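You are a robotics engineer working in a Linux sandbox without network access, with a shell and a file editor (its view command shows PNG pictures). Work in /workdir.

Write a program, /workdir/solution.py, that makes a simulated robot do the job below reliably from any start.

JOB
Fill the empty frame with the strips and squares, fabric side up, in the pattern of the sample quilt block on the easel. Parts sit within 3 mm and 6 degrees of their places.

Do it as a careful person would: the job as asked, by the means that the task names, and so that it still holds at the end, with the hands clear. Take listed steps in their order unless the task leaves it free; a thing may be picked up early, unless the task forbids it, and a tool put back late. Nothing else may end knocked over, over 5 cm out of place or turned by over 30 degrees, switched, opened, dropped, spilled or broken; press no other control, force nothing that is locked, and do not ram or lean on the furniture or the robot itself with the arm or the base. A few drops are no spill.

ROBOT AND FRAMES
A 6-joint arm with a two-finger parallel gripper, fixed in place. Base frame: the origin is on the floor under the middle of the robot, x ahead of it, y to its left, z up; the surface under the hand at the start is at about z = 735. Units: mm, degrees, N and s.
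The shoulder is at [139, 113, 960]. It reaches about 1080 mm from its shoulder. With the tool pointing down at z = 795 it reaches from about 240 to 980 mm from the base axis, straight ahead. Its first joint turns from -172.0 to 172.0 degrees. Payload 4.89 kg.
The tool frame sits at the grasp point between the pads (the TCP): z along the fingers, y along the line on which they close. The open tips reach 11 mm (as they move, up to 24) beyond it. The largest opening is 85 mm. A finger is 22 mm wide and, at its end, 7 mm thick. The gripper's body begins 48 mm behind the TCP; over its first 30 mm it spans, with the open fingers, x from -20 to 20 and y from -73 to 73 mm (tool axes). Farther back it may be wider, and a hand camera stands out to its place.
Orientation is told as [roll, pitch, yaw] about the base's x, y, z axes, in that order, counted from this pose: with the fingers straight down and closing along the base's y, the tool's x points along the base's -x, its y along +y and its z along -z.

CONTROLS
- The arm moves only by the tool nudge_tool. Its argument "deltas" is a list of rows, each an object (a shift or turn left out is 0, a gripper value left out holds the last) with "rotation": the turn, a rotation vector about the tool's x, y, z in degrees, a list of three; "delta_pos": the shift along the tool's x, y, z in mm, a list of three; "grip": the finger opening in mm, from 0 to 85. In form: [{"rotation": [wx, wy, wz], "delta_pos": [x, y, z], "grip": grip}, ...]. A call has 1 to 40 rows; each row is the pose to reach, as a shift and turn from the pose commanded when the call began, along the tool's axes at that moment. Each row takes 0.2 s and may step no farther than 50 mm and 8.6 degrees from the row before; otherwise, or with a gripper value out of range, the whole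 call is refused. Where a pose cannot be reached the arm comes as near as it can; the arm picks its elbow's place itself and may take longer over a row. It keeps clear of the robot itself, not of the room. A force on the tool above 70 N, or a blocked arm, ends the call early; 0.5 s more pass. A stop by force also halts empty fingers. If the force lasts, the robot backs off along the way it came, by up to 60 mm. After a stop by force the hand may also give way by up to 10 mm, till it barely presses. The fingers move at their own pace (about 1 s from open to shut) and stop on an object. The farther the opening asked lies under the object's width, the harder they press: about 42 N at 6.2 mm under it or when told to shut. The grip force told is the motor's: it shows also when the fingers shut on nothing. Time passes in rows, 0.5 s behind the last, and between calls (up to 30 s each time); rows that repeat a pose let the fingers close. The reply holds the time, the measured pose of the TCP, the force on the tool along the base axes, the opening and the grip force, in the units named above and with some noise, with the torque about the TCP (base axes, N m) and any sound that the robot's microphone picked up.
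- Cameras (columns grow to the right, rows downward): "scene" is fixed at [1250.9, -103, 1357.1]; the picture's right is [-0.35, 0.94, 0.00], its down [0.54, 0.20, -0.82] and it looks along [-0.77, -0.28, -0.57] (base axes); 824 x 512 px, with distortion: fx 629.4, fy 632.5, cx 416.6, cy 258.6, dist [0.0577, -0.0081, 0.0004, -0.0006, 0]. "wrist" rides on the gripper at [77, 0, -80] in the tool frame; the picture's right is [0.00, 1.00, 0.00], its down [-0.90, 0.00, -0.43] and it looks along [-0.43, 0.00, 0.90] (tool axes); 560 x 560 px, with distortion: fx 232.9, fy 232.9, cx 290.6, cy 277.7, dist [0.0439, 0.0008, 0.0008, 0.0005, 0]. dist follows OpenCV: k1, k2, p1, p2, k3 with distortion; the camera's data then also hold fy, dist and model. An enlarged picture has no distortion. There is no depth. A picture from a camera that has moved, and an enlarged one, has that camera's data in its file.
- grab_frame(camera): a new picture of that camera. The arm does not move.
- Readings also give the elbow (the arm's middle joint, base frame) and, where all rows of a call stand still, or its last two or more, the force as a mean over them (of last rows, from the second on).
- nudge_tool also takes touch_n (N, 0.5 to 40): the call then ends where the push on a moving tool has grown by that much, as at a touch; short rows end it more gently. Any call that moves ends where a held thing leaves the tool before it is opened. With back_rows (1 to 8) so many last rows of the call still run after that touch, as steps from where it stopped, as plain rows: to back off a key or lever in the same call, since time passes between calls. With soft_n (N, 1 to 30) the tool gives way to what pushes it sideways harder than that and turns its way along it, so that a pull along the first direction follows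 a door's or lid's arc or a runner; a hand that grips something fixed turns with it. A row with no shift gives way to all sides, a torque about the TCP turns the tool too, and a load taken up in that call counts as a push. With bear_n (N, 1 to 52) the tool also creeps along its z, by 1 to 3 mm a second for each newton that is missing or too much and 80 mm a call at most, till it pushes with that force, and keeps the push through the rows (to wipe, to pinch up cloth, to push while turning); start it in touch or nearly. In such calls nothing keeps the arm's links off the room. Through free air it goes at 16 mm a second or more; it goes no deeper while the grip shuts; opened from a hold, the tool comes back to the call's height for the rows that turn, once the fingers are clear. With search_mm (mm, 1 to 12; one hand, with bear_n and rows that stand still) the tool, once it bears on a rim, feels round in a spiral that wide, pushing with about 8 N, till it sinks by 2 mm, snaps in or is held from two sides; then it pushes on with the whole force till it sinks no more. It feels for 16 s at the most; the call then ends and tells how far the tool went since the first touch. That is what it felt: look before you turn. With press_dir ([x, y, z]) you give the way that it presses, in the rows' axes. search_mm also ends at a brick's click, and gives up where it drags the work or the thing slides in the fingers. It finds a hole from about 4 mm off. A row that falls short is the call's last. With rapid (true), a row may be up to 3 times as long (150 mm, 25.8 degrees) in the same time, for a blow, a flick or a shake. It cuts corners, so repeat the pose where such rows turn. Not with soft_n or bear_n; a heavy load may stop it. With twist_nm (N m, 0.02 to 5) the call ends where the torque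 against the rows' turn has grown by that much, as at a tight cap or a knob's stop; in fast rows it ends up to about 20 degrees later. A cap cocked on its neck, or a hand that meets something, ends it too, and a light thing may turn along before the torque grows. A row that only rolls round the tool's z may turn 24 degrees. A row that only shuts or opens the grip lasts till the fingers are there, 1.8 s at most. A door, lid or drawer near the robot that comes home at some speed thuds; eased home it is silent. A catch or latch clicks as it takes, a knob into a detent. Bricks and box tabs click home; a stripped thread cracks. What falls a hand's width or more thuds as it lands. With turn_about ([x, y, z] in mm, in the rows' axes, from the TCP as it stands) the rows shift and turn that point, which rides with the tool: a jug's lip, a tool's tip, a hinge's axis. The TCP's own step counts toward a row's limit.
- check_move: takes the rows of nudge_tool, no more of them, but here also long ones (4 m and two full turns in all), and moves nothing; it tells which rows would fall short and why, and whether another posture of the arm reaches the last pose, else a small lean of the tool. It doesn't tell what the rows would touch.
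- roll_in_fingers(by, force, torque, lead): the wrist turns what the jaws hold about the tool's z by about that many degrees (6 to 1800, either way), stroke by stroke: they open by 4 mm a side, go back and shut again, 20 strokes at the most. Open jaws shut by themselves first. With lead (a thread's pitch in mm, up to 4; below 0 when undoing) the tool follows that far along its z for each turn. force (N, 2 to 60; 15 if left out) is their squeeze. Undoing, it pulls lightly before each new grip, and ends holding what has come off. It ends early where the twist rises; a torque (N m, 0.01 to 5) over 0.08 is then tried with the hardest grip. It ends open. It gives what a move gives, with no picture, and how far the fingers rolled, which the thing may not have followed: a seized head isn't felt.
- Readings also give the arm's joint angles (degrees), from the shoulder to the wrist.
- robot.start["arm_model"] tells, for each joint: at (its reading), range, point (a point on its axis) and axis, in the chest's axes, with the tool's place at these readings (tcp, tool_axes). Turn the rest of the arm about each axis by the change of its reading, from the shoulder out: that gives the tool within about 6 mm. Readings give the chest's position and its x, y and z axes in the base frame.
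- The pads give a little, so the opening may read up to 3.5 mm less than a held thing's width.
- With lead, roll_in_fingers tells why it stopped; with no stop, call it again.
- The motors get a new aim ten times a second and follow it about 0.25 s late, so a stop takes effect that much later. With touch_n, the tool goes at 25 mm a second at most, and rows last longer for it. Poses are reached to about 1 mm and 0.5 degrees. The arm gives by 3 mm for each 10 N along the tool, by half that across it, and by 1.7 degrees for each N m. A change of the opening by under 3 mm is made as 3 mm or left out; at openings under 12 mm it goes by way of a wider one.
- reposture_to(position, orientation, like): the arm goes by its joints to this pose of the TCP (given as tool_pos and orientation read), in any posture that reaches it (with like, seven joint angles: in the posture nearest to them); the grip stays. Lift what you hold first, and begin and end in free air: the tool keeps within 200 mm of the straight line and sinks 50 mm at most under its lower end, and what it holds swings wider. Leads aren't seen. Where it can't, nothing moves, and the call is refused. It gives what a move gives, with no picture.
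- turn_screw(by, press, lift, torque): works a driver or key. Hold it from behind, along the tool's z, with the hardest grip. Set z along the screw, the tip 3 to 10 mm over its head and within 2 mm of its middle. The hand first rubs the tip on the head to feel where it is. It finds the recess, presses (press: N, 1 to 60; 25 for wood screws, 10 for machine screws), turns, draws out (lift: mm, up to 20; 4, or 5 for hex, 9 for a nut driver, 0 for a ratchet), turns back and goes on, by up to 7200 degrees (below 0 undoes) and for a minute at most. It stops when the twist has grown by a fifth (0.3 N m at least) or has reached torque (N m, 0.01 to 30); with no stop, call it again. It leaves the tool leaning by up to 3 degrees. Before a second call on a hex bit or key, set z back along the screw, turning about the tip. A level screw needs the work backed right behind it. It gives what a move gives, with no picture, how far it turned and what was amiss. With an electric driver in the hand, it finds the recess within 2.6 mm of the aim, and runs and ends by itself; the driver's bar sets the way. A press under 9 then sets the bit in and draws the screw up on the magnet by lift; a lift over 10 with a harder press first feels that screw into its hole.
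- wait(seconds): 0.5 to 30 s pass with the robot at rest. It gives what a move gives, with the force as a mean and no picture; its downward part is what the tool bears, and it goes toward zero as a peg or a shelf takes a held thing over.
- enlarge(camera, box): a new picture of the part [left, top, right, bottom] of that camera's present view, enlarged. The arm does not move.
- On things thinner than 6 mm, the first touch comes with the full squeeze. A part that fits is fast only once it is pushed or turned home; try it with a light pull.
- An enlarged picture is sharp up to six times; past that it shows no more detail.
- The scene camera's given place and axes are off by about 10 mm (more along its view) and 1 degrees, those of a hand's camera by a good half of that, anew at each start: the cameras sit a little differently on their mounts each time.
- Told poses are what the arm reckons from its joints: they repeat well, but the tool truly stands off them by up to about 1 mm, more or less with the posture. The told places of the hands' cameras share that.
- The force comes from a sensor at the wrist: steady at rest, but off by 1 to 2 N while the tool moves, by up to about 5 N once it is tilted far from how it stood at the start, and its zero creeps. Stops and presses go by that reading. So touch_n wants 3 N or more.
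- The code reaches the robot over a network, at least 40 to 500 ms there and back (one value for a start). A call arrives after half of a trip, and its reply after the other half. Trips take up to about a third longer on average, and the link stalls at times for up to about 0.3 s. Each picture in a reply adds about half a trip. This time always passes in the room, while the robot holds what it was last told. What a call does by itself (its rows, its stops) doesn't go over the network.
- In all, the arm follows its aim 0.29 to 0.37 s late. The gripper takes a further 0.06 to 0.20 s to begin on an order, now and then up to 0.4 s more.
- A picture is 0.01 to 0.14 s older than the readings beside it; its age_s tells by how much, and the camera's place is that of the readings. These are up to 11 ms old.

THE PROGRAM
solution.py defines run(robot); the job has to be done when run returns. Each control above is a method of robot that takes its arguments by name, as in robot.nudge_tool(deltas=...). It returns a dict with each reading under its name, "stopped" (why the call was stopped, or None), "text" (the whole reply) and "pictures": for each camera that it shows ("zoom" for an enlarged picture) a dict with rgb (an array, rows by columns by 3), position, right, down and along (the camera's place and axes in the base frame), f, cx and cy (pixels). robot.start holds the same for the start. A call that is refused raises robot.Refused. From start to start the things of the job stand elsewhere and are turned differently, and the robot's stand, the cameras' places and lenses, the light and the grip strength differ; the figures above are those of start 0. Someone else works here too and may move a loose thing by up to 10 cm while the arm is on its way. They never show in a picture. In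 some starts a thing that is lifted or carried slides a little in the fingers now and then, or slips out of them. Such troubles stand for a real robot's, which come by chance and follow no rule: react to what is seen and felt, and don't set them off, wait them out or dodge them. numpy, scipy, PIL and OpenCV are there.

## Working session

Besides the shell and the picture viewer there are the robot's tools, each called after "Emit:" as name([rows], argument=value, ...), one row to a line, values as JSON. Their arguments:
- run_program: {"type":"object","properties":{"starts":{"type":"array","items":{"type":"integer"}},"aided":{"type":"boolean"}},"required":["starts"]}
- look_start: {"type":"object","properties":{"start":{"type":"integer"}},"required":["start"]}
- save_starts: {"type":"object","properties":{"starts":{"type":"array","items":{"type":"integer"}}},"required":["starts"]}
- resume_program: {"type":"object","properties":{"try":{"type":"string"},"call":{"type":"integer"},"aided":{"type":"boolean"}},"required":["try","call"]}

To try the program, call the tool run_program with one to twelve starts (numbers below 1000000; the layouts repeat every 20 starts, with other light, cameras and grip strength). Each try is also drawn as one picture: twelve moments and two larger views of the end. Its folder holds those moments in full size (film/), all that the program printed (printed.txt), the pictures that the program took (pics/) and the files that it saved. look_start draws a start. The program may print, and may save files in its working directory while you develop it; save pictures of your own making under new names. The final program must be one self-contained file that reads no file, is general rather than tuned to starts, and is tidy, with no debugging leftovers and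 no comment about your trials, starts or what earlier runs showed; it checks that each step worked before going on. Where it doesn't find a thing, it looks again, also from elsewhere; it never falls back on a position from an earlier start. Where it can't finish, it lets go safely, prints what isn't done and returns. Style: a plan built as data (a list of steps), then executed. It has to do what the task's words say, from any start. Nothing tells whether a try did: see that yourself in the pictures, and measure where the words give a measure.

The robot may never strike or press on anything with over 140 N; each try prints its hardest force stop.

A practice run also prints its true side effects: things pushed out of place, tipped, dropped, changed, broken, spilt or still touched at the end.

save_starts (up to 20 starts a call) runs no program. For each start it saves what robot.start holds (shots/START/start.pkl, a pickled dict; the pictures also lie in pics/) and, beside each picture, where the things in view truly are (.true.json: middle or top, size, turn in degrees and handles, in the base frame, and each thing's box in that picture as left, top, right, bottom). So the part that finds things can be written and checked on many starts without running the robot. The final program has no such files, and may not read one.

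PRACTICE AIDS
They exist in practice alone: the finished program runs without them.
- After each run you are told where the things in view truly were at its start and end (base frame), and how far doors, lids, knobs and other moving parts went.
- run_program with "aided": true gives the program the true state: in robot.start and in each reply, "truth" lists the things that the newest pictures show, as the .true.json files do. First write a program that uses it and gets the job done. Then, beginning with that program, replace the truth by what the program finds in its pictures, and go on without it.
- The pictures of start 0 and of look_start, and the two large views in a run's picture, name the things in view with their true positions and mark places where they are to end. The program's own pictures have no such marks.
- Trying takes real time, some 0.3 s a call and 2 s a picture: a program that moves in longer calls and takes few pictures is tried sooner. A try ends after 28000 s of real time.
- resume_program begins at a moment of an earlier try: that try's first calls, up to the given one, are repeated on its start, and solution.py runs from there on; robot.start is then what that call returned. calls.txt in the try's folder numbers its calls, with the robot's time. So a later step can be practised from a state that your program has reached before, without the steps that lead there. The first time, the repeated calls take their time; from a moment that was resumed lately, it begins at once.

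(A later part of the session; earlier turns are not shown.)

View /workdir/dev/w0.png

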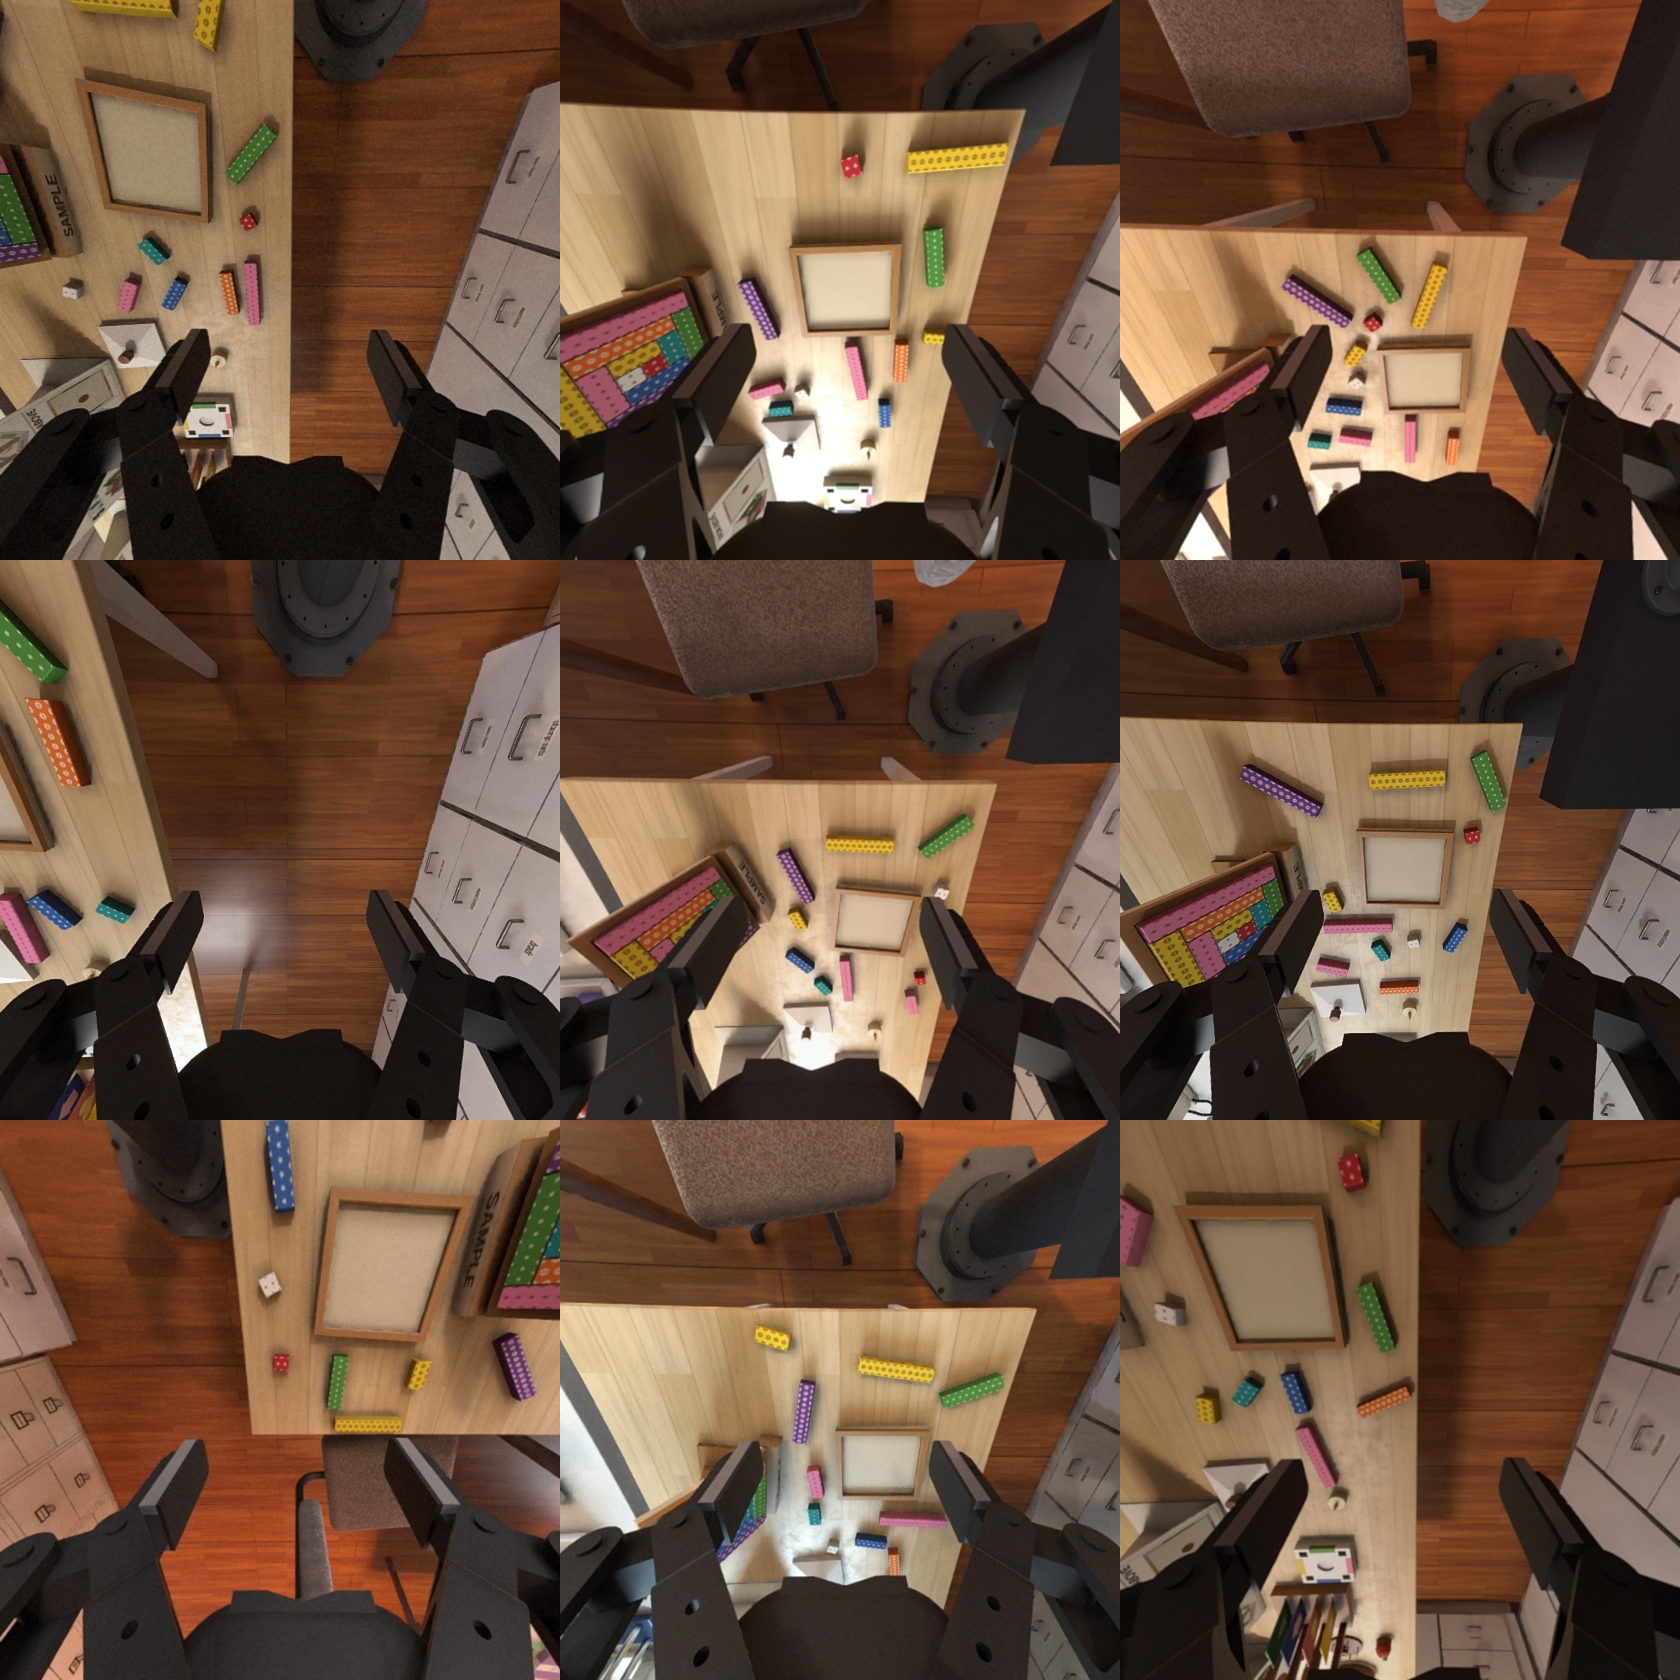

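Emit:
look_start(start=14)

```text
time: 0.0
tool_pos: [505.2, 233.0, 1015.3]
orientation: [0.0, 0.0, 0.0]
ft_force: [0.0, 0.0, 0.0]
moment: [0.0, 0.0, 0.0]
opening: 85.1
finger_force: 0.2
joint angles: [12.2, 1.8, 0.0, 107.1, 109.0, 90.0, 12.2]
elbow: [72.1, 10.0, 1384.9]
chest position: [0.2, 0.0, 960.1]
chest axes: [[1.0, 0.0, 0.0], [0.0, 1.0, 0.0], [0.0, 0.0, 1.0]]
pictures: runs/002_start14/pics/000_scene.png, runs/002_start14/pics/000_wrist.png
```

View /workdir/runs/002_start14/pics/000_scene.png

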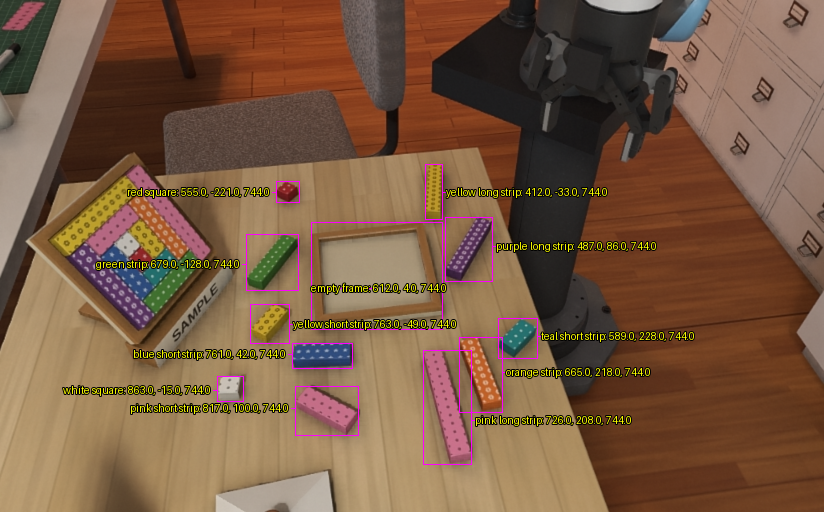

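```bash
cd /workdir; cat > dev/lib0.py <<'E'
import numpy as np, pickle
from scipy.spatial.transform import Rotation as Rot
R0=np.diag([-1.,1,-1])
def rot(yaw,pitch=0,roll=0): return Rot.from_euler('xyz',[roll,pitch,yaw],degrees=True).as_matrix()@R0
class Arm:
    def __init__(s,robot):
        s.r=robot; s.last=robot.start
        s.p=np.array(robot.start['tool_pos'],float); o=robot.start['orientation']; s.R=rot(o[2],o[1],o[0]); s.log=[]
    def go(s,p,R=None,grip=None,step=40,hold=0,**kw):
        p=np.array(p,float); R=s.R if R is None else R
        d=s.R.T@(p-s.p); w=Rot.from_matrix(s.R.T@R).as_rotvec(degrees=True)
        n=int(max(1,np.ceil(np.linalg.norm(d)/step),np.ceil(np.linalg.norm(w)/8)))
        rows=[dict(delta_pos=(d*k/n).tolist(),rotation=(w*k/n).tolist()) for k in list(range(1,n+1))+[n]*hold]
        if grip is not None:
            for r in rows: r['grip']=grip
        s.last=s.r.nudge_tool(deltas=rows,**kw)
        if s.last['stopped']:
            s.p=np.array(s.last['tool_pos'],float)
        else: s.p=p
        s.R=R
        print('GO',np.round(p,2),'->',s.last['text'].replace('\n',' | '),list(s.last['pictures'].keys()) if 'pictures' in s.last else None)
        return s.last
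E
cat dev/lib0.py > solution.py; cat >> solution.py <<'E'
def run(robot):
    import time
    a=Arm(robot)
    T={t['name']:t for t in robot.start['truth']} if isinstance(robot.start['truth'],list) else robot.start['truth']
    print(T)
    f=np.array(T['empty frame']['centre'])
    z=robot.enlarge(camera='scene',box=[20,140,240,360]); print({k:(v if k!='rgb' else v.shape) for k,v in z['pictures']['zoom'].items()}, z['text'], z.keys())
    z=robot.enlarge(camera='scene',box=[300,210,450,340]); print({k:(v if k!='rgb' else v.shape) for k,v in z['pictures']['zoom'].items()})
    a.go([f[0],f[1],950],rot(-45),grip=30)
    a.go([f[0],f[1],830],rot(-45))
    z=robot.grab_frame(camera='wrist'); print(z['text'],z.keys())
    z=robot.enlarge(camera='wrist',box=[100,60,480,440]); print({k:(v if k!='rgb' else v.shape) for k,v in z['pictures']['zoom'].items()})
    z=robot.enlarge(camera='wrist',box=[230,280,350,400]); print({k:(v if k!='rgb' else v.shape) for k,v in z['pictures']['zoom'].items()})
    a.go([f[0],f[1],780],grip=24)
    a.go([f[0],f[1],750],step=2,touch_n=3)
    print(robot.wait(seconds=1)['text'])
    a.go([f[0],f[1],830])
    z=robot.grab_frame(camera='wrist')
E
```

```text
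(no output)
```

Emit:
run_program(starts=[14], aided=true)

```text
start 14: the program ran to its end; ended at 12 s after 12 calls; force stops 0; side effects: none; picture: runs/003_start14/film.png
truly, at the start (base frame, mm): empty frame middle [612.0, 4.0, 744.0], turned -135.0 degrees; red square middle [555.0, -221.0, 744.0], turned -176.0 degrees; white square middle [863.0, -15.0, 744.0], turned 39.0 degrees; yellow short strip middle [763.0, -49.0, 744.0], turned -172.0 degrees; teal short strip middle [589.0, 228.0, 744.0], turned -5.0 degrees; blue short strip middle [761.0, 42.0, 744.0], turned 129.0 degrees; pink short strip middle [817.0, 100.0, 744.0], turned 96.0 degrees; orange strip middle [665.0, 218.0, 744.0], turned -130.0 degrees; green strip middle [679.0, -128.0, 744.0], turned -167.0 degrees; purple long strip middle [487.0, 86.0, 744.0], turned -169.0 degrees; yellow long strip middle [412.0, -33.0, 744.0], turned -146.0 degrees; pink long strip middle [726.0, 208.0, 744.0], turned -132.0 degrees
truly, at the end (base frame, mm): empty frame middle [612.0, 4.0, 744.0], turned -135.0 degrees; red square middle [555.0, -221.0, 744.0], turned -176.0 degrees; white square middle [863.0, -15.0, 744.0], turned 39.0 degrees; yellow short strip middle [763.0, -49.0, 744.0], turned -172.0 degrees; teal short strip middle [589.0, 228.0, 744.0], turned -5.0 degrees; blue short strip middle [761.0, 42.0, 744.0], turned 129.0 degrees; pink short strip middle [817.0, 100.0, 744.0], turned 96.0 degrees; orange strip middle [665.0, 218.0, 744.0], turned -130.0 degrees; green strip middle [679.0, -128.0, 744.0], turned -167.0 degrees; purple long strip middle [487.0, 86.0, 744.0], turned -169.0 degrees; yellow long strip middle [412.0, -33.0, 744.0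], turned -146.0 degrees; pink long strip middle [726.0, 208.0, 744.0], turned -132.0 degrees; quilt block sample middle [831.0, -210.0, 830.0], turned -165.0 degrees; lantern roof middle [958.0, 159.0, 761.0], turned -131.0 degrees
], [0.0, 1.0, 0.0], [0.0, 0.0, 1.0]] []
taken dict_keys(['stopped', 'text', 'taken', 'truth', 'pictures'])
{'position': array([557.3,  58. , 910.1]), 'right': array([0.7026, 0.7116, 0.0055]), 'down': array([ 0.6402, -0.6355,  0.4316]), 'along': array([ 0.3107, -0.2998, -0.902 ]), 'f': 352.9, 'cx': 281.0, 'cy': 319.1, 'age_s': 0.035, 'rgb': (560, 560, 3)}
{'position': array([557.2,  58. , 910.1]), 'right': array([0.7026, 0.7116, 0.0055]), 'down': array([ 0.6402, -0.6354,  0.4317]), 'along': array([ 0.3107, -0.2998, -0.902 ]), 'f': 1089.9, 'cx': 282.8, 'cy': -8.0, 'age_s': 0.036, 'rgb': (560, 560, 3)}
GO [612.   4. 780.] -> time: 7.3 | tool_pos: [612.2, 4.1, 780.8] | orientation: [0.2, -0.1, -45.2] | ft_force: [-0.9, -0.3, 0.3] | moment: [0.05, -0.12, 0.0] | opening: 24.4 | finger_force: 0.0 | joint angles: [-13.7, 27.9, 0.0, 115.0, 143.1, 89.9, 31.5] | elbow: [255.1, -39.9, 1335.9] | joints allow a turn about the tool's z of: [140.0, -200.0] | chest position: [0.2, 0.0, 960.1] | chest axes: [[1.0, 0.0, 0.0], [0.0, 1.0, 0.0], [0.0, 0.0, 1.0]] []
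GO [612.   4. 750.] -> time: 9.4 | tool_pos: [612.6, 4.0, 770.2] | orientation: [0.2, -0.1, -45.2] | ft_force: [-0.3, 0.1, 1.0] | moment: [-0.02, -0.05, 0.01] | opening: 24.4 | finger_force: 0.1 | joint angles: [-13.7, 29.2, 0.0, 115.3, 144.7, 89.9, 31.5] | elbow: [263.0, -42.0, 1331.0] | joints allow a turn about the tool's z of: [140.0, -200.0] | chest position: [0.2, 0.0, 960.1] | chest axes: [[1.0, 0.0, 0.0], [0.0, 1.0, 0.0], [0.0, 0.0, 1.0]] | stopped in row 7: the force on the tool changed by as much as was asked; the commanded pose now lies on the row's line, as far along as the tool got []
time: 11.1
tool_pos: [612.5, 4.0, 770.2]
orientation: [0.2, -0.1, -45.2]
ft_force: [-0.4, -0.1, 1.0]
mean force: [-0.38, -0.26, 1.17]
moment: [0.03, -0.06, 0.0]
opening: 24.4
finger_force: 0.0
joint angles: [-13.7, 29.2, 0.0, 115.3, 144.7, 89.8, 31.5]
elbow: [263.0, -42.0, 1331.0]
chest position: [0.2, 0.0, 960.1]
chest axes: [[1.0, 0.0, 0.0], [0.0, 1.0, 0.0], [0.0, 0.0, 1.0]]
GO [612.   4. 830.] -> time: 12.2 | tool_pos: [612.0, 4.2, 830.5] | orientation: [0.3, -0.1, -45.2] | ft_force: [-0.8, 0.6, -0.3] | moment: [-0.08, -0.11, 0.0] | opening: 24.4 | finger_force: 0.0 | joint angles: [-13.7, 22.3, 0.0, 113.6, 136.1, 89.8, 31.5] | elbow: [217.9, -31.0, 1352.8] | joints allow a turn about the tool's z of: [140.0, -200.0] | chest position: [0.2, 0.0, 960.1] | chest axes: [[1.0, 0.0, 0.0], [0.0, 1.0, 0.0], [0.0, 0.0, 1.0]] []
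```

```bash
cd /workdir/runs/003_start14; ls . pics film; cut -c1-900 printed.txt | head -8; cat calls.txt | cut -c1-200
```

```text
.:
calls.txt
film
film.png
pics
printed.txt
solution.py

film:
00_0s.png
01_0s.png
02_6s.png
03_6s.png
04_6s.png
05_6s.png
06_11s.png
07_11s.png
08_11s.png
09_11s.png
10_12s.png
11_12s.png

pics:
000_scene.json
000_scene.png
000_wrist.json
000_wrist.png
001_zoom.json
001_zoom.png
002_zoom.json
002_zoom.png
006_wrist.json
006_wrist.png
007_zoom.json
007_zoom.png
008_zoom.json
008_zoom.png
014_wrist.json
014_wrist.png
{'empty frame': {'name': 'empty frame', 'centre': [612.0, 4.0, 744.0], 'size': [169.0, 169.0, 19.0], 'yaw': -135.0, 'tilt': 0, 'foot_top_z': [735.0, 754.0]}, 'red square': {'name': 'red square', 'centre': [555.0, -221.0, 744.0], 'size': [24.0, 24.0, 18.0], 'yaw': -176.0, 'tilt': 0, 'foot_top_z': [735.0, 753.0]}, 'white square': {'name': 'white square', 'centre': [863.0, -15.0, 744.0], 'size': [24.0, 24.0, 18.0], 'yaw': 39.0, 'tilt': 0, 'foot_top_z': [735.0, 753.0]}, 'yellow short strip': {'name': 'yellow short strip', 'centre': [763.0, -49.0, 744.0], 'size': [48.0, 24.0, 18.0], 'yaw': -172.0, 'tilt': 0, 'foot_top_z': [735.0, 753.0]}, 'teal short strip': {'name': 'teal short strip', 'centre': [589.0, 228.0, 744.0], 'size': [48.0, 24.0, 18.0], 'yaw': -5.0, 'tilt': 0, 'foot_top_z': [735.0, 753.0]}, 'blue short strip': {'name': 'blue short strip', 'centre': [761.0, 42.0, 744.0], 'size': [72.
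{'position': array([1096.1,  445.8, 1442.6]), 'right': array([-0.6004,  0.7997,  0.    ]), 'down': array([ 0.5658,  0.4248, -0.7067]), 'along': array([-0.5651, -0.4243, -0.7076]), 'f': 1562.0, 'cx': 968.6, 'cy': 275.5, 'age_s': 0.031, 'rgb': (511, 824, 3)} 2.35 times; it has an f, cx and cy of its own dict_keys(['stopped', 'text', '2.35 times; it has an f, cx and cy of its own', 'truth', 'pictures'])
{'position': array([1096.1,  445.8, 1442.6]), 'right': array([-0.6004,  0.7997,  0.    ]), 'down': array([ 0.5658,  0.4248, -0.7067]), 'along': array([-0.5651, -0.4243, -0.7076]), 'f': 2629.4, 'cx': 575.7, 'cy': 191.1, 'age_s': 0.022, 'rgb': (511, 824, 3)}
GO [612.   4. 950.] -> time: 3.4 | tool_pos: [611.6, 4.0, 950.0] | orientation: [0.2, -0.1, -44.7] | ft_force: [-0.2, 0.7, 0.2] | moment: [-0.09, -0.02, -0.01] | opening: 30.4 | finger_force: 0.1 | joint angles: [-13.7, 12.0, 0.0, 106.1, 118.2, 89.8, 31.0] | elbow: [147.0, -14.0, 1376.0] | joints allow a turn about the tool's z of: [140.0, -200.0] | chest position: [0.2, 0.0, 960.1] | chest axes: [[1.0, 0.0, 0.0], [0.0, 1.0, 0.0], [0.0, 0.0, 1.0]] []
GO [612.   4. 830.] -> time: 5.6 | tool_pos: [612.3, 4.0, 829.9] | orientation: [0.2, -0.1, -44.7] | ft_force: [-0.3, 0.5, 0.3] | moment: [-0.08, -0.04, 0.01] | opening: 30.4 | finger_force: 0.0 | joint angles: [-13.7, 22.4, 0.0, 113.4, 136.0, 89.8, 31.0] | elbow: [219.0, -30.9, 1353.1] | joints allow a turn about the tool's z of: [140.0, -200.0] | chest position: [0.2, 0.0, 960.1] | chest axes: [[1.0, 0.0, 0.0], [0.0, 1.0, 0.0], [0.0, 0.0, 1.0]] []
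taken dict_keys(['stopped', 'text', 'taken', 'truth', 'pictures'])
{'position': array([557.3,  58. , 910.1]), 'right': array([0.7026, 0.7116, 0.0055]), 'down': array([ 0.6402, -0.6355,  0.4316]), 'along': array([ 0.3107, -0.2998, -0.902 ]), 'f': 352.9, 'cx': 281.0, 'cy': 319.1, 'age_s': 0.035, 'rgb': (560, 560, 3)}
{'position': array([557.2,  58. , 910.1]), 'right': array([0.7026, 0.7116, 0.0055]), 'down': array([ 0.6402, -0.6354,  0.4317]), 'along': array([ 0.3107, -0.2998, -0.902 ]), 'f': 1089.9, 'cx': 282.8, 'cy': -8.0, 'age_s': 0.036, 'rgb': (560, 560, 3)}
1 0.1 s enlarge
2 0.3 s enlarge
3 3.4 s nudge_tool
4 5.6 s nudge_tool
5 5.7 s grab_frame
6 5.9 s enlarge
7 6.1 s enlarge
8 7.3 s nudge_tool
9 9.4 s nudge_tool
10 11.1 s wait
11 12.2 s nudge_tool
12 12.3 s grab_frame
```

View /workdir/runs/003_start14/pics/001_zoom.png

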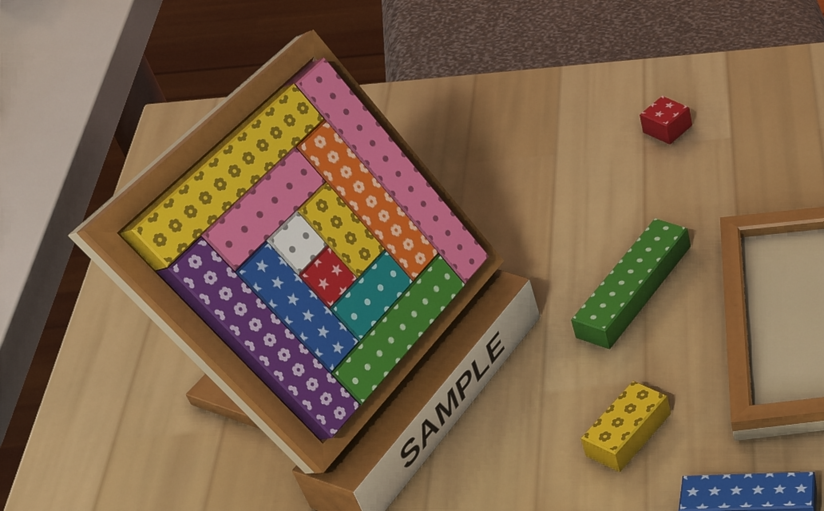

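View /workdir/runs/003_start14/pics/002_zoom.png

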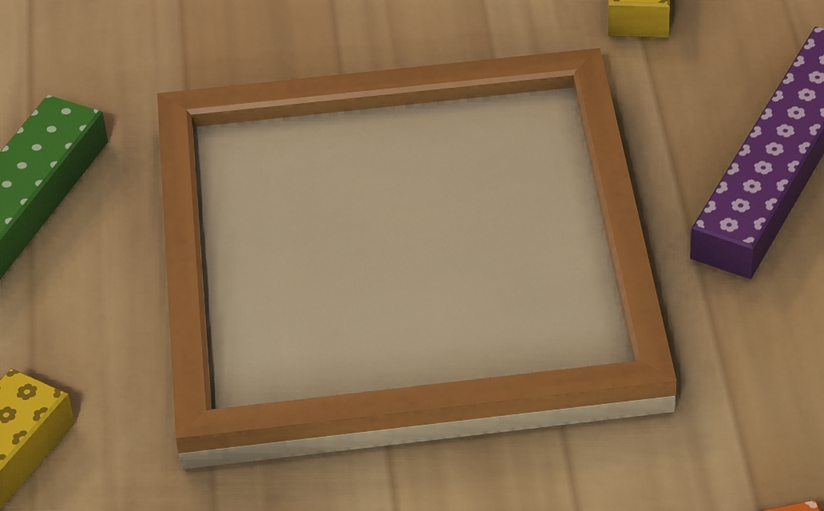

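View /workdir/runs/003_start14/pics/006_wrist.png

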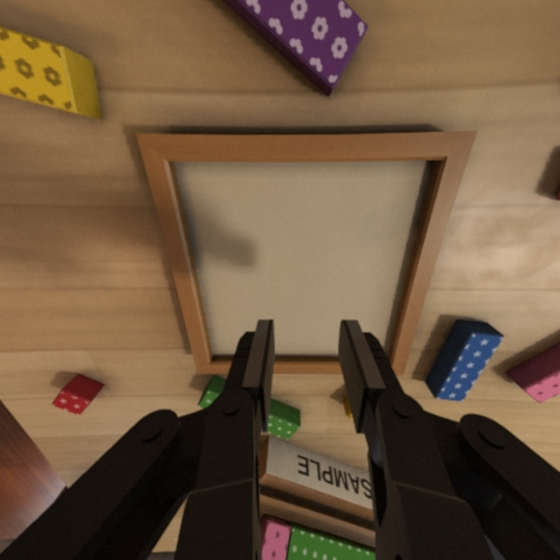

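View /workdir/runs/003_start14/pics/008_zoom.png

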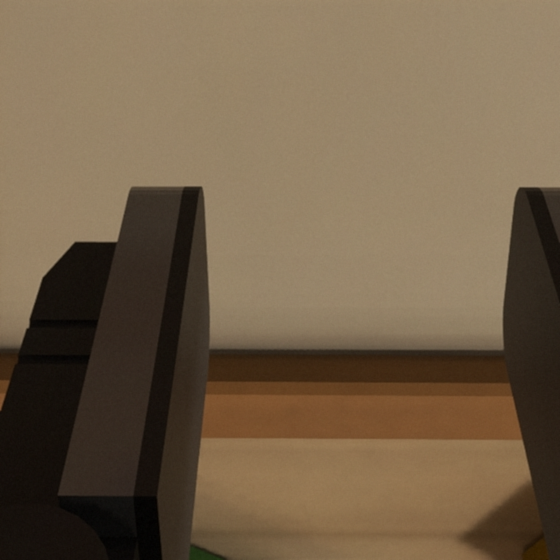

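```bash
cd /workdir; cat dev/lib0.py > solution.py; cat >> solution.py <<'E'
def run(robot):
    a=Arm(robot)
    T={t['name']:t for t in robot.start['truth']}
    f=np.array(T['empty frame']['centre']); fy=-45
    u=rot(fy)[:,1]; v=-rot(fy)[:,0]
    a.go([f[0],f[1],900],rot(fy),grip=24)
    def probe(xy,z0,name):
        a.go([xy[0],xy[1],z0+30]); a.go([xy[0],xy[1],z0])
        a.go([xy[0],xy[1],z0-16],step=0.5,touch_n=3)
        r=robot.wait(seconds=0.5); print('PROBE',name,r['tool_pos'],r['mean force'],r['opening'])
        a.go([xy[0],xy[1],z0+40])
    probe(f,778,'floor')
    probe(f+v*79,786,'wall')
    probe(f-v*125-u*20,768,'table')
    g=T['green strip']; 
    a.go([f[0],f[1],830])
    for yaw in (-45,45,-135,130):
        R=rot(yaw)
        a.go(np.r_[f[:2],850],R,grip=85)
        a.go(np.r_[f[:2],850]+R[:,0]*20,R,hold=2)
        robot.grab_frame(camera='wrist')
        robot.enlarge(camera='wrist',box=[130,110,450,430])
    a.go(np.r_[f[:2],850],rot(-45))
    # grasp green strip
    c=np.array(g['centre']); R=rot(g['yaw']+180)
    a.go(np.r_[c[:2],830],R,grip=45)
    a.go(np.r_[c[:2],800],R,hold=2)
    robot.grab_frame(camera='wrist')
    a.go(np.r_[c[:2],769],R,hold=1)
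    robot.grab_frame(camera='wrist')
    a.go(np.r_[c[:2],769],R,grip=17)
    a.go(np.r_[c[:2],769],R,hold=2)
    robot.grab_frame(camera='wrist')
    a.go(np.r_[c[:2],800],R,hold=2)
    robot.grab_frame(camera='wrist')
    robot.enlarge(camera='wrist',box=[140,130,440,430])
    robot.enlarge(camera='wrist',box=[230,170,350,290])
    robot.enlarge(camera='wrist',box=[230,290,350,410])
    a.go(np.r_[c[:2],775],R)
    a.go(np.r_[c[:2],765],R,step=0.5,touch_n=3)
    a.go(a.p,R,grip=28)
    robot.enlarge(camera='wrist',box=[230,290,350,410])
    a.go(np.r_[c[:2],830],R)
E
```

```text
(no output)
```

Emit:
run_program(starts=[14], aided=true)

```text
start 14: the program crashed; ended at 24 s after 14 calls; force stops 1, the hardest at 72 N; side effects: cabin log is still touched; picture: runs/004_start14/film.png
truly, at the start (base frame, mm): empty frame middle [612.0, 4.0, 744.0], turned -135.0 degrees; red square middle [555.0, -221.0, 744.0], turned -176.0 degrees; white square middle [863.0, -15.0, 744.0], turned 39.0 degrees; yellow short strip middle [763.0, -49.0, 744.0], turned -172.0 degrees; teal short strip middle [589.0, 228.0, 744.0], turned -5.0 degrees; blue short strip middle [761.0, 42.0, 744.0], turned 129.0 degrees; pink short strip middle [817.0, 100.0, 744.0], turned 96.0 degrees; orange strip middle [665.0, 218.0, 744.0], turned -130.0 degrees; green strip middle [679.0, -128.0, 744.0], turned -167.0 degrees; purple long strip middle [487.0, 86.0, 744.0], turned -169.0 degrees; yellow long strip middle [412.0, -33.0, 744.0], turned -146.0 degrees; pink long strip middle [726.0, 208.0, 744.0], turned -132.0 degrees
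truly, at the end (base frame, mm): empty frame middle [612.0, 4.0, 744.0], turned -135.0 degrees; red square middle [555.0, -221.0, 744.0], turned -176.0 degrees; white square middle [863.0, -15.0, 744.0], turned 39.0 degrees; yellow short strip middle [763.0, -49.0, 744.0], turned -172.0 degrees; teal short strip middle [589.0, 228.0, 744.0], turned -5.0 degrees; blue short strip middle [761.0, 42.0, 744.0], turned 129.0 degrees; pink short strip middle [817.0, 100.0, 744.0], turned 96.0 degrees; orange strip middle [665.0, 218.0, 744.0], turned -130.0 degrees; green strip middle [679.0, -128.0, 744.0], turned -167.0 degrees; purple long strip middle [487.0, 86.0, 744.0], turned -169.0 degrees; yellow long strip middle [412.0, -33.0, 744.0], turned -146.0 degrees; pink long strip middle [726.0, 208.0, 744.0], turned -132.0 degrees; quilt block sample middle [831.0, -210.0, 830.0], turned -165.0 degrees
all [667.5, -52.0, 777.9] [-0.12, 0.89, -0.1] 23.7
GO [667.86 -51.86 826.  ] -> time: 20.6 | tool_pos: [667.5, -51.9, 826.2] | orientation: [0.1, 0.0, -44.9] | ft_force: [0.0, 0.6, 0.2] | moment: [-0.1, 0.0, -0.02] | opening: 23.7 | finger_force: 0.1 | joint angles: [-17.6, 28.8, 0.0, 103.5, 132.4, 89.9, 27.3] | elbow: [258.0, -55.0, 1332.0] | joints allow a turn about the tool's z of: [140.0, -200.0] | chest position: [0.1, 0.0, 960.1] | chest axes: [[1.0, 0.0, 0.0001], [0.0, 1.0, 0.0], [-0.0001, 0.0, 1.0]] []
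GO [509.47  78.25 798.  ] -> time: 22.5 | tool_pos: [509.2, 78.7, 797.4] | orientation: [0.1, -0.1, -44.9] | ft_force: [0.0, -0.5, -0.5] | moment: [0.08, 0.01, -0.01] | opening: 23.7 | finger_force: 0.0 | joint angles: [-7.1, 16.5, 0.0, 130.3, 147.0, 90.0, 37.8] | elbow: [181.1, -7.9, 1367.2] | joints allow a turn about the tool's z of: [130.0, -210.0] | chest position: [0.2, 0.0, 960.1] | chest axes: [[1.0, 0.0, 0.0], [0.0, 1.0, 0.0], [0.0, 0.0, 1.0]] []
GO [509.47  78.25 768.  ] -> time: 23.6 | tool_pos: [508.9, 78.6, 776.9] | orientation: [0.1, 0.0, -44.9] | ft_force: [0.3, 1.0, 1.5] | moment: [-0.09, 0.01, 0.0] | opening: 23.7 | finger_force: 0.1 | joint angles: [-7.2, 19.6, 0.0, 130.9, 150.6, 89.9, 37.7] | elbow: [203.1, -11.0, 1360.1] | joints allow a turn about the tool's z of: [130.0, -210.0] | chest position: [0.2, 0.0, 960.1] | chest axes: [[1.0, 0.0, 0.0001], [0.0, 1.0, 0.0], [-0.0001, 0.0, 1.0]] | stops so far: 1, the hardest at 72 N | stopped in row 1: the force on the tool passed its limit at 72 N (the readings are from after the stop); the commanded pose is now the measured one []
Traceback (most recent call last):
  File "solution.py", line 36, in run
    probe(f-v*125-u*20,768,'table')
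    ~~~~~^^^^^^^^^^^^^^^^^^^^^^^^^^
  File "solution.py", line 31, in probe
    a.go([xy[0],xy[1],z0-16],step=0.5,touch_n=3)
    ~~~~^^^^^^^^^^^^^^^^^^^^^^^^^^^^^^^^^^^^^^^^
  File "solution.py", line 16, in go
    s.last=s.r.nudge_tool(deltas=rows,**kw)
           ~~~~~~~~~~~~~~^^^^^^^^^^^^^^^^^^
Refused: the rows must be a list of 1 to 40 entries
```

```bash
cd /workdir; grep PROBE runs/004_start14/printed.txt; sed -i "s/probe(f-v\*125-u\*20,768,'table')/probe([540,-125],768,'table')/; s/z0-16\],step=0.5/z0-16],step=0.6/" solution.py
```

```text
PROBE floor [612.3, 4.4, 770.0] [-0.5, -0.55, -0.19] 23.7
PROBE wall [667.5, -52.0, 777.9] [-0.12, 0.89, -0.1] 23.7
```

Emit:
run_program(starts=[14], aided=true)

```text
start 14: the program ran to its end; ended at 71 s after 52 calls; force stops 0; side effects: cabin log on the floor; picture: runs/005_start14/film.png
truly, at the start (base frame, mm): empty frame middle [612.0, 4.0, 744.0], turned -135.0 degrees; red square middle [555.0, -221.0, 744.0], turned -176.0 degrees; white square middle [863.0, -15.0, 744.0], turned 39.0 degrees; yellow short strip middle [763.0, -49.0, 744.0], turned -172.0 degrees; teal short strip middle [589.0, 228.0, 744.0], turned -5.0 degrees; blue short strip middle [761.0, 42.0, 744.0], turned 129.0 degrees; pink short strip middle [817.0, 100.0, 744.0], turned 96.0 degrees; orange strip middle [665.0, 218.0, 744.0], turned -130.0 degrees; green strip middle [679.0, -128.0, 744.0], turned -167.0 degrees; purple long strip middle [487.0, 86.0, 744.0], turned -169.0 degrees; yellow long strip middle [412.0, -33.0, 744.0], turned -146.0 degrees; pink long strip middle [726.0, 208.0, 744.0], turned -132.0 degrees
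truly, at the end (base frame, mm): 
out the tool's z of: [40.0, -300.0] | chest position: [0.2, 0.0, 960.1] | chest axes: [[1.0, 0.0, 0.0], [0.0, 1.0, 0.0], [0.0, 0.0, 1.0]] | heard: thud []
GO [ 679. -128.  800.] -> time: 61.8 | tool_pos: [308.9, 114.6, 801.5] | orientation: [-0.4, 0.4, -130.9] | ft_force: [-0.4, 0.0, -0.2] | mean force: [-0.7, -0.04, -0.1] | moment: [0.01, -0.06, 0.0] | opening: 17.2 | finger_force: 0.0 | joint angles: [-5.1, -8.4, 0.0, 157.6, 149.1, 89.5, 125.8] | elbow: [-1.1, 13.0, 1380.0] | joints allow a turn about the tool's z of: [50.0, -300.0] | chest position: [0.2, 0.0, 960.1] | chest axes: [[1.0, 0.0, 0.0], [0.0, 1.0, 0.0], [0.0, 0.0, 1.0]] []
GO [ 679. -128.  775.] -> time: 63.5 | tool_pos: [309.3, 114.8, 776.1] | orientation: [-0.5, 0.3, -130.9] | ft_force: [-0.2, -0.2, -0.1] | moment: [0.03, -0.01, 0.0] | opening: 17.2 | finger_force: 0.1 | joint angles: [-5.1, 0.0, 0.0, 159.3, 159.1, 89.5, 125.8] | elbow: [61.0, 7.1, 1384.9] | joints allow a turn about the tool's z of: [50.0, -300.0] | chest position: [0.2, 0.0, 960.1] | chest axes: [[1.0, 0.0, 0.0], [0.0, 1.0, 0.0], [0.0, 0.0, 1.0]] []
GO [ 679. -128.  765.] -> time: 68.2 | tool_pos: [309.0, 114.7, 768.9] | orientation: [-0.4, 0.4, -130.9] | ft_force: [0.7, 0.7, 0.4] | moment: [-0.1, 0.1, 0.0] | opening: 17.2 | finger_force: 0.1 | joint angles: [-5.1, 2.6, 0.0, 159.7, 162.1, 89.5, 125.8] | elbow: [79.0, 5.0, 1385.1] | joints allow a turn about the tool's z of: [0.0, -300.0] | chest position: [0.2, 0.0, 960.1] | chest axes: [[1.0, 0.0, 0.0], [0.0, 1.0, 0.0], [0.0, 0.0, 1.0]] []
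GO [ 679. -128.  765.] -> time: 69.4 | tool_pos: [309.0, 114.7, 768.9] | orientation: [-0.4, 0.4, -130.9] | ft_force: [0.1, 0.5, 0.2] | mean force: [0.37, 0.47, 0.32] | moment: [-0.07, 0.01, 0.01] | opening: 28.3 | finger_force: 0.0 | joint angles: [-5.1, 2.6, 0.0, 159.7, 162.1, 89.5, 125.8] | elbow: [79.0, 5.0, 1385.1] | joints allow a turn about the tool's z of: [0.0, -300.0] | chest position: [0.2, 0.0, 960.1] | chest axes: [[1.0, 0.0, 0.0], [0.0, 1.0, 0.0], [0.0, 0.0, 1.0]] []
GO [ 679. -128.  830.] -> time: 70.8 | tool_pos: [308.8, 114.2, 834.0] | orientation: [-0.3, 0.5, -130.9] | ft_force: [-0.1, 0.8, -0.5] | moment: [-0.12, -0.01, -0.01] | opening: 28.3 | finger_force: 0.1 | joint angles: [-5.3, -17.4, 0.0, 155.0, 137.7, 89.4, 125.6] | elbow: [-66.0, 19.1, 1366.0] | joints allow a turn about the tool's z of: [50.0, -300.0] | chest position: [0.2, 0.0, 960.1] | chest axes: [[1.0, 0.0, 0.0], [0.0, 1.0, 0.0], [0.0, 0.0, 1.0]] []
```

```bash
cd /workdir; cut -d'|' -f1,2,3,6,8,10,13- runs/005_start14/printed.txt | cut -c1-420 | tail -n +12; ls runs/005_start14/pics
```

```text
GO [ 540. -125.  798.] -> time: 21.1 | tool_pos: [539.8, -125.1, 797.7] | orientation: [0.2, -0.1, -44.9] | opening: 23.7 | joint angles: [-30.4, 20.4, 0.0, 124.0, 144.5, 89.8, 14.5] | joints allow a turn about the tool's z of: [160.0, -190.0] 
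GO [ 540. -125.  768.] -> time: 22.1 | tool_pos: [539.8, -125.0, 767.7] | orientation: [0.0, 0.1, -44.9] | opening: 23.7 | joint angles: [-30.3, 24.6, 0.0, 124.6, 149.1, 90.0, 14.6] | joints allow a turn about the tool's z of: [160.0, -190.0] 
GO [ 540. -125.  752.] -> time: 26.3 | tool_pos: [540.1, -125.0, 759.1] | orientation: [0.0, 0.0, -44.9] | opening: 23.7 | joint angles: [-30.3, 25.8, 0.0, 124.7, 150.6, 90.0, 14.6] | joints allow a turn about the tool's z of: [160.0, -190.0] | stopped in row 18: the force on the tool changed by as much as was asked; the commanded pose now lies on the row's line, as far along as the tool got []
PROBE table [540.2, -125.1, 759.1] [0.28, 0.31, 0.21] 23.7
GO [ 540. -125.  808.] -> time: 28.6 | tool_pos: [540.1, -124.8, 808.0] | orientation: [0.1, 0.0, -44.9] | opening: 23.7 | joint angles: [-30.3, 19.1, 0.0, 123.5, 142.6, 89.9, 14.6] | joints allow a turn about the tool's z of: [160.0, -190.0] 
GO [612.   4. 830.] -> time: 30.3 | tool_pos: [611.6, 4.0, 830.1] | orientation: [0.0, 0.0, -44.9] | opening: 23.7 | joint angles: [-13.6, 22.4, 0.0, 113.4, 135.8, 90.0, 31.3] | joints allow a turn about the tool's z of: [140.0, -200.0] 
GO [612.   4. 850.] -> time: 31.9 | tool_pos: [612.1, 3.5, 850.0] | orientation: [0.1, 0.0, -44.9] | opening: 85.1 | joint angles: [-13.7, 20.3, 0.0, 112.5, 132.9, 89.9, 31.2] | joints allow a turn about the tool's z of: [140.0, -200.0] 
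GO [597.86  18.14 850.  ] -> time: 33.2 | tool_pos: [597.9, 18.1, 849.9] | orientation: [0.1, 0.0, -44.9] | moment: [0.04, -0.08, 0.0] | finger_force: 0.1 | elbow: [195.9, -22.9, 1362.0] | chest axes: [[1.0, 0.0, 0.0], [0.0, 1.0, 0.0], [0.0, 0.0, 1.0]] []
GO [612.   4. 850.] -> time: 36.7 | tool_pos: [612.1, 3.6, 849.7] | orientation: [0.2, 0.0, 44.9] | opening: 85.1 | joint angles: [-13.7, 20.4, 0.0, 112.3, 132.5, 89.9, -58.6] | joints allow a turn about the tool's z of: [230.0, -110.0] 
GO [597.86 -10.14 850.  ] -> time: 38.1 | tool_pos: [597.3, -10.7, 850.3] | orientation: [0.2, 0.0, 44.8] | moment: [-0.07, -0.03, -0.01] | finger_force: 0.1 | elbow: [193.9, -30.1, 1362.0] | chest axes: [[1.0, 0.0, 0.0], [0.0, 1.0, 0.0], [0.0, 0.0, 1.0]] []
GO [612.   4. 850.] -> time: 43.8 | tool_pos: [612.3, 3.8, 849.8] | orientation: [-0.1, 0.1, -135.2] | opening: 85.1 | joint angles: [-13.7, 20.4, 0.0, 112.4, 132.8, 89.9, 121.5] | joints allow a turn about the tool's z of: [50.0, -290.0] 
GO [626.14  18.14 850.  ] -> time: 45.1 | tool_pos: [626.1, 17.9, 849.9] | orientation: [-0.1, 0.1, -135.0] | moment: [0.0, -0.07, 0.01] | finger_force: 0.0 | elbow: [217.1, -26.1, 1354.0] | chest axes: [[1.0, 0.0, 0.0], [0.0, 1.0, 0.0], [0.0, 0.0, 1.0]] []
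GO [612.   4. 850.] -> time: 47.9 | tool_pos: [617.3, 7.3, 849.8] | orientation: [-0.2, 0.1, 171.3] | opening: 85.1 | joint angles: [-13.2, 20.9, 0.0, 111.7, 132.7, 89.8, 175.4] | out of reach, approached as far as the arm can: row 8 (row 8: joint 6 at its end (1 is at the shoulder); short by 1.0 mm and 10.0 degrees) | chest axes: [[1.0, 0.0, 0.0], [0.0, 1.0, 0.0], [0.0, 0.0, 1.0]] []
GO [624.86 -11.32 850.  ] -> time: 49.2 | tool_pos: [637.2, 4.6, 849.6] | orientation: [-0.2, 0.1, 171.4] | moment: [-0.04, -0.03, 0.0] | finger_force: 0.0 | elbow: [224.1, -31.0, 1350.9] | chest axes: [[1.0, 0.0, 0.0], [0.0, 1.0, 0.0], [0.0, 0.0, 1.0]] []
GO [612.   4. 850.] -> time: 50.6 | tool_pos: [637.1, 3.1, 849.6] | orientation: [-0.2, 0.1, 171.4] | opening: 85.1 | joint angles: [-13.2, 23.1, 0.0, 108.3, 131.6, 89.8, 175.4] | out of reach, approached as far as the arm can: row 1 (row 1: joint 6 at its end (1 is at the shoulder); short by 1.0 mm and 8.0 degrees) | chest axes: [[1.0, 0.0, 0.0], [0.0, 1.0, 0.0], [0.0, 0.0, 1.0]] []
GO [ 679. -128.  830.] -> time: 53.0 | tool_pos: [504.7, 69.9, 830.4] | orientation: [-0.1, 0.5, -130.5] | opening: 45.3 | joint angles: [-8.6, 11.1, 0.0, 130.0, 141.3, 89.5, 121.8] | joints allow a turn about the tool's z of: [50.0, -290.0] 
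GO [ 679. -128.  800.] -> time: 54.3 | tool_pos: [504.9, 70.5, 800.0] | orientation: [-0.2, 0.5, -130.6] | moment: [-0.13, -0.02, 0.01] | finger_force: 0.0 | elbow: [172.8, -10.1, 1370.0] | chest axes: [[1.0, 0.0, 0.0], [0.0, 1.0, 0.0], [0.0, 0.0, 1.0]] []
GO [ 679. -128.  769.] -> time: 55.7 | tool_pos: [504.8, 71.0, 773.8] | orientation: [-0.7, 0.3, -130.6] | opening: 46.7 | joint angles: [-8.6, 19.6, 0.0, 131.6, 150.8, 89.3, 121.9] | joints allow a turn about the tool's z of: [50.0, -290.0] 
GO [ 679. -128.  769.] -> time: 58.3 | tool_pos: [506.0, 70.1, 777.4] | orientation: [-0.4, 0.4, -130.9] | moment: [-0.05, -0.1, 0.01] | finger_force: 0.0 | elbow: [199.0, -14.0, 1360.8] | chest axes: [[1.0, 0.0, 0.0001], [0.0, 1.0, 0.0], [-0.0001, 0.0, 1.0]] | stopped in row 1: the held thing left the tool; the commanded pose is now the measured one []
GO [ 679. -128.  769.] -> time: 60.2 | tool_pos: [309.1, 114.6, 770.1] | orientation: [-0.4, 0.4, -130.9] | opening: 17.2 | joint angles: [-5.1, 2.1, 0.0, 159.7, 161.8, 89.5, 125.8] | out of reach, approached as far as the arm can: row 6 (row 6: the arm would meet the robot's body; short by 23.0 mm and 0.0 degrees) | chest axes: [[1.0, 0.0, 0.0], [0.0, 1.0, 0.0], [0.0, 0.0, 1.0]] | heard: thud []
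GO [ 679. -128.  800.] -> time: 61.8 | tool_pos: [308.9, 114.6, 801.5] | orientation: [-0.4, 0.4, -130.9] | moment: [0.01, -0.06, 0.0] | finger_force: 0.0 | elbow: [-1.1, 13.0, 1380.0] | chest axes: [[1.0, 0.0, 0.0], [0.0, 1.0, 0.0], [0.0, 0.0, 1.0]] []
GO [ 679. -128.  775.] -> time: 63.5 | tool_pos: [309.3, 114.8, 776.1] | orientation: [-0.5, 0.3, -130.9] | opening: 17.2 | joint angles: [-5.1, 0.0, 0.0, 159.3, 159.1, 89.5, 125.8] | joints allow a turn about the tool's z of: [50.0, -300.0] 
GO [ 679. -128.  765.] -> time: 68.2 | tool_pos: [309.0, 114.7, 768.9] | orientation: [-0.4, 0.4, -130.9] | opening: 17.2 | joint angles: [-5.1, 2.6, 0.0, 159.7, 162.1, 89.5, 125.8] | joints allow a turn about the tool's z of: [0.0, -300.0] 
GO [ 679. -128.  765.] -> time: 69.4 | tool_pos: [309.0, 114.7, 768.9] | orientation: [-0.4, 0.4, -130.9] | moment: [-0.07, 0.01, 0.01] | finger_force: 0.0 | elbow: [79.0, 5.0, 1385.1] | chest axes: [[1.0, 0.0, 0.0], [0.0, 1.0, 0.0], [0.0, 0.0, 1.0]] []
GO [ 679. -128.  830.] -> time: 70.8 | tool_pos: [308.8, 114.2, 834.0] | orientation: [-0.3, 0.5, -130.9] | opening: 28.3 | joint angles: [-5.3, -17.4, 0.0, 155.0, 137.7, 89.4, 125.6] | joints allow a turn about the tool's z of: [50.0, -300.0] 
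000_scene.json
000_scene.png
000_wrist.json
000_wrist.png
024_wrist.json
024_wrist.png
025_zoom.json
025_zoom.png
029_wrist.json
029_wrist.png
030_zoom.json
030_zoom.png
034_wrist.json
034_wrist.png
035_zoom.json
035_zoom.png
039_wrist.json
039_wrist.png
040_zoom.json
040_zoom.png
045_wrist.json
045_wrist.png
047_wrist.json
047_wrist.png
051_wrist.json
051_wrist.png
053_wrist.json
053_wrist.png
054_zoom.json
054_zoom.png
055_zoom.json
055_zoom.png
056_zoom.json
056_zoom.png
061_zoom.json
061_zoom.png
```

View /workdir/runs/005_start14/pics/025_zoom.png

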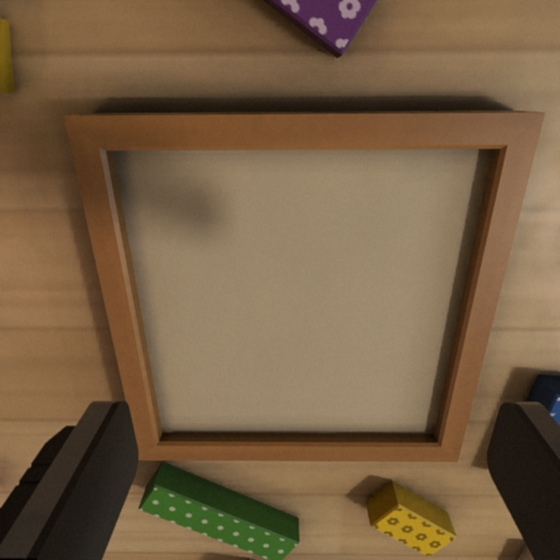

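```bash
cd /workdir; cat runs/005_start14/pics/025_zoom.json; echo;  cat runs/005_start14/pics/024_wrist.json
```

```text
{"position": [543.2, 72.4, 929.8], "right": [0.7053, 0.7089, 0.0031], "down": [0.6389, -0.6375, 0.4306], "along": [0.3073, -0.3017, -0.9025], "f": 415.8, "cx": 281.2, "cy": 293.3, "age_s": 0.016}
{"position": [543.2, 72.4, 929.8], "right": [0.7052, 0.709, 0.0032], "down": [0.6389, -0.6374, 0.4307], "along": [0.3074, -0.3017, -0.9025], "f": 232.9, "cx": 290.6, "cy": 277.7, "fy": 232.9, "dist": [0.0439, 0.0008, 0.0008, 0.0005, 0], "model": "radial", "age_s": 0.015}
```

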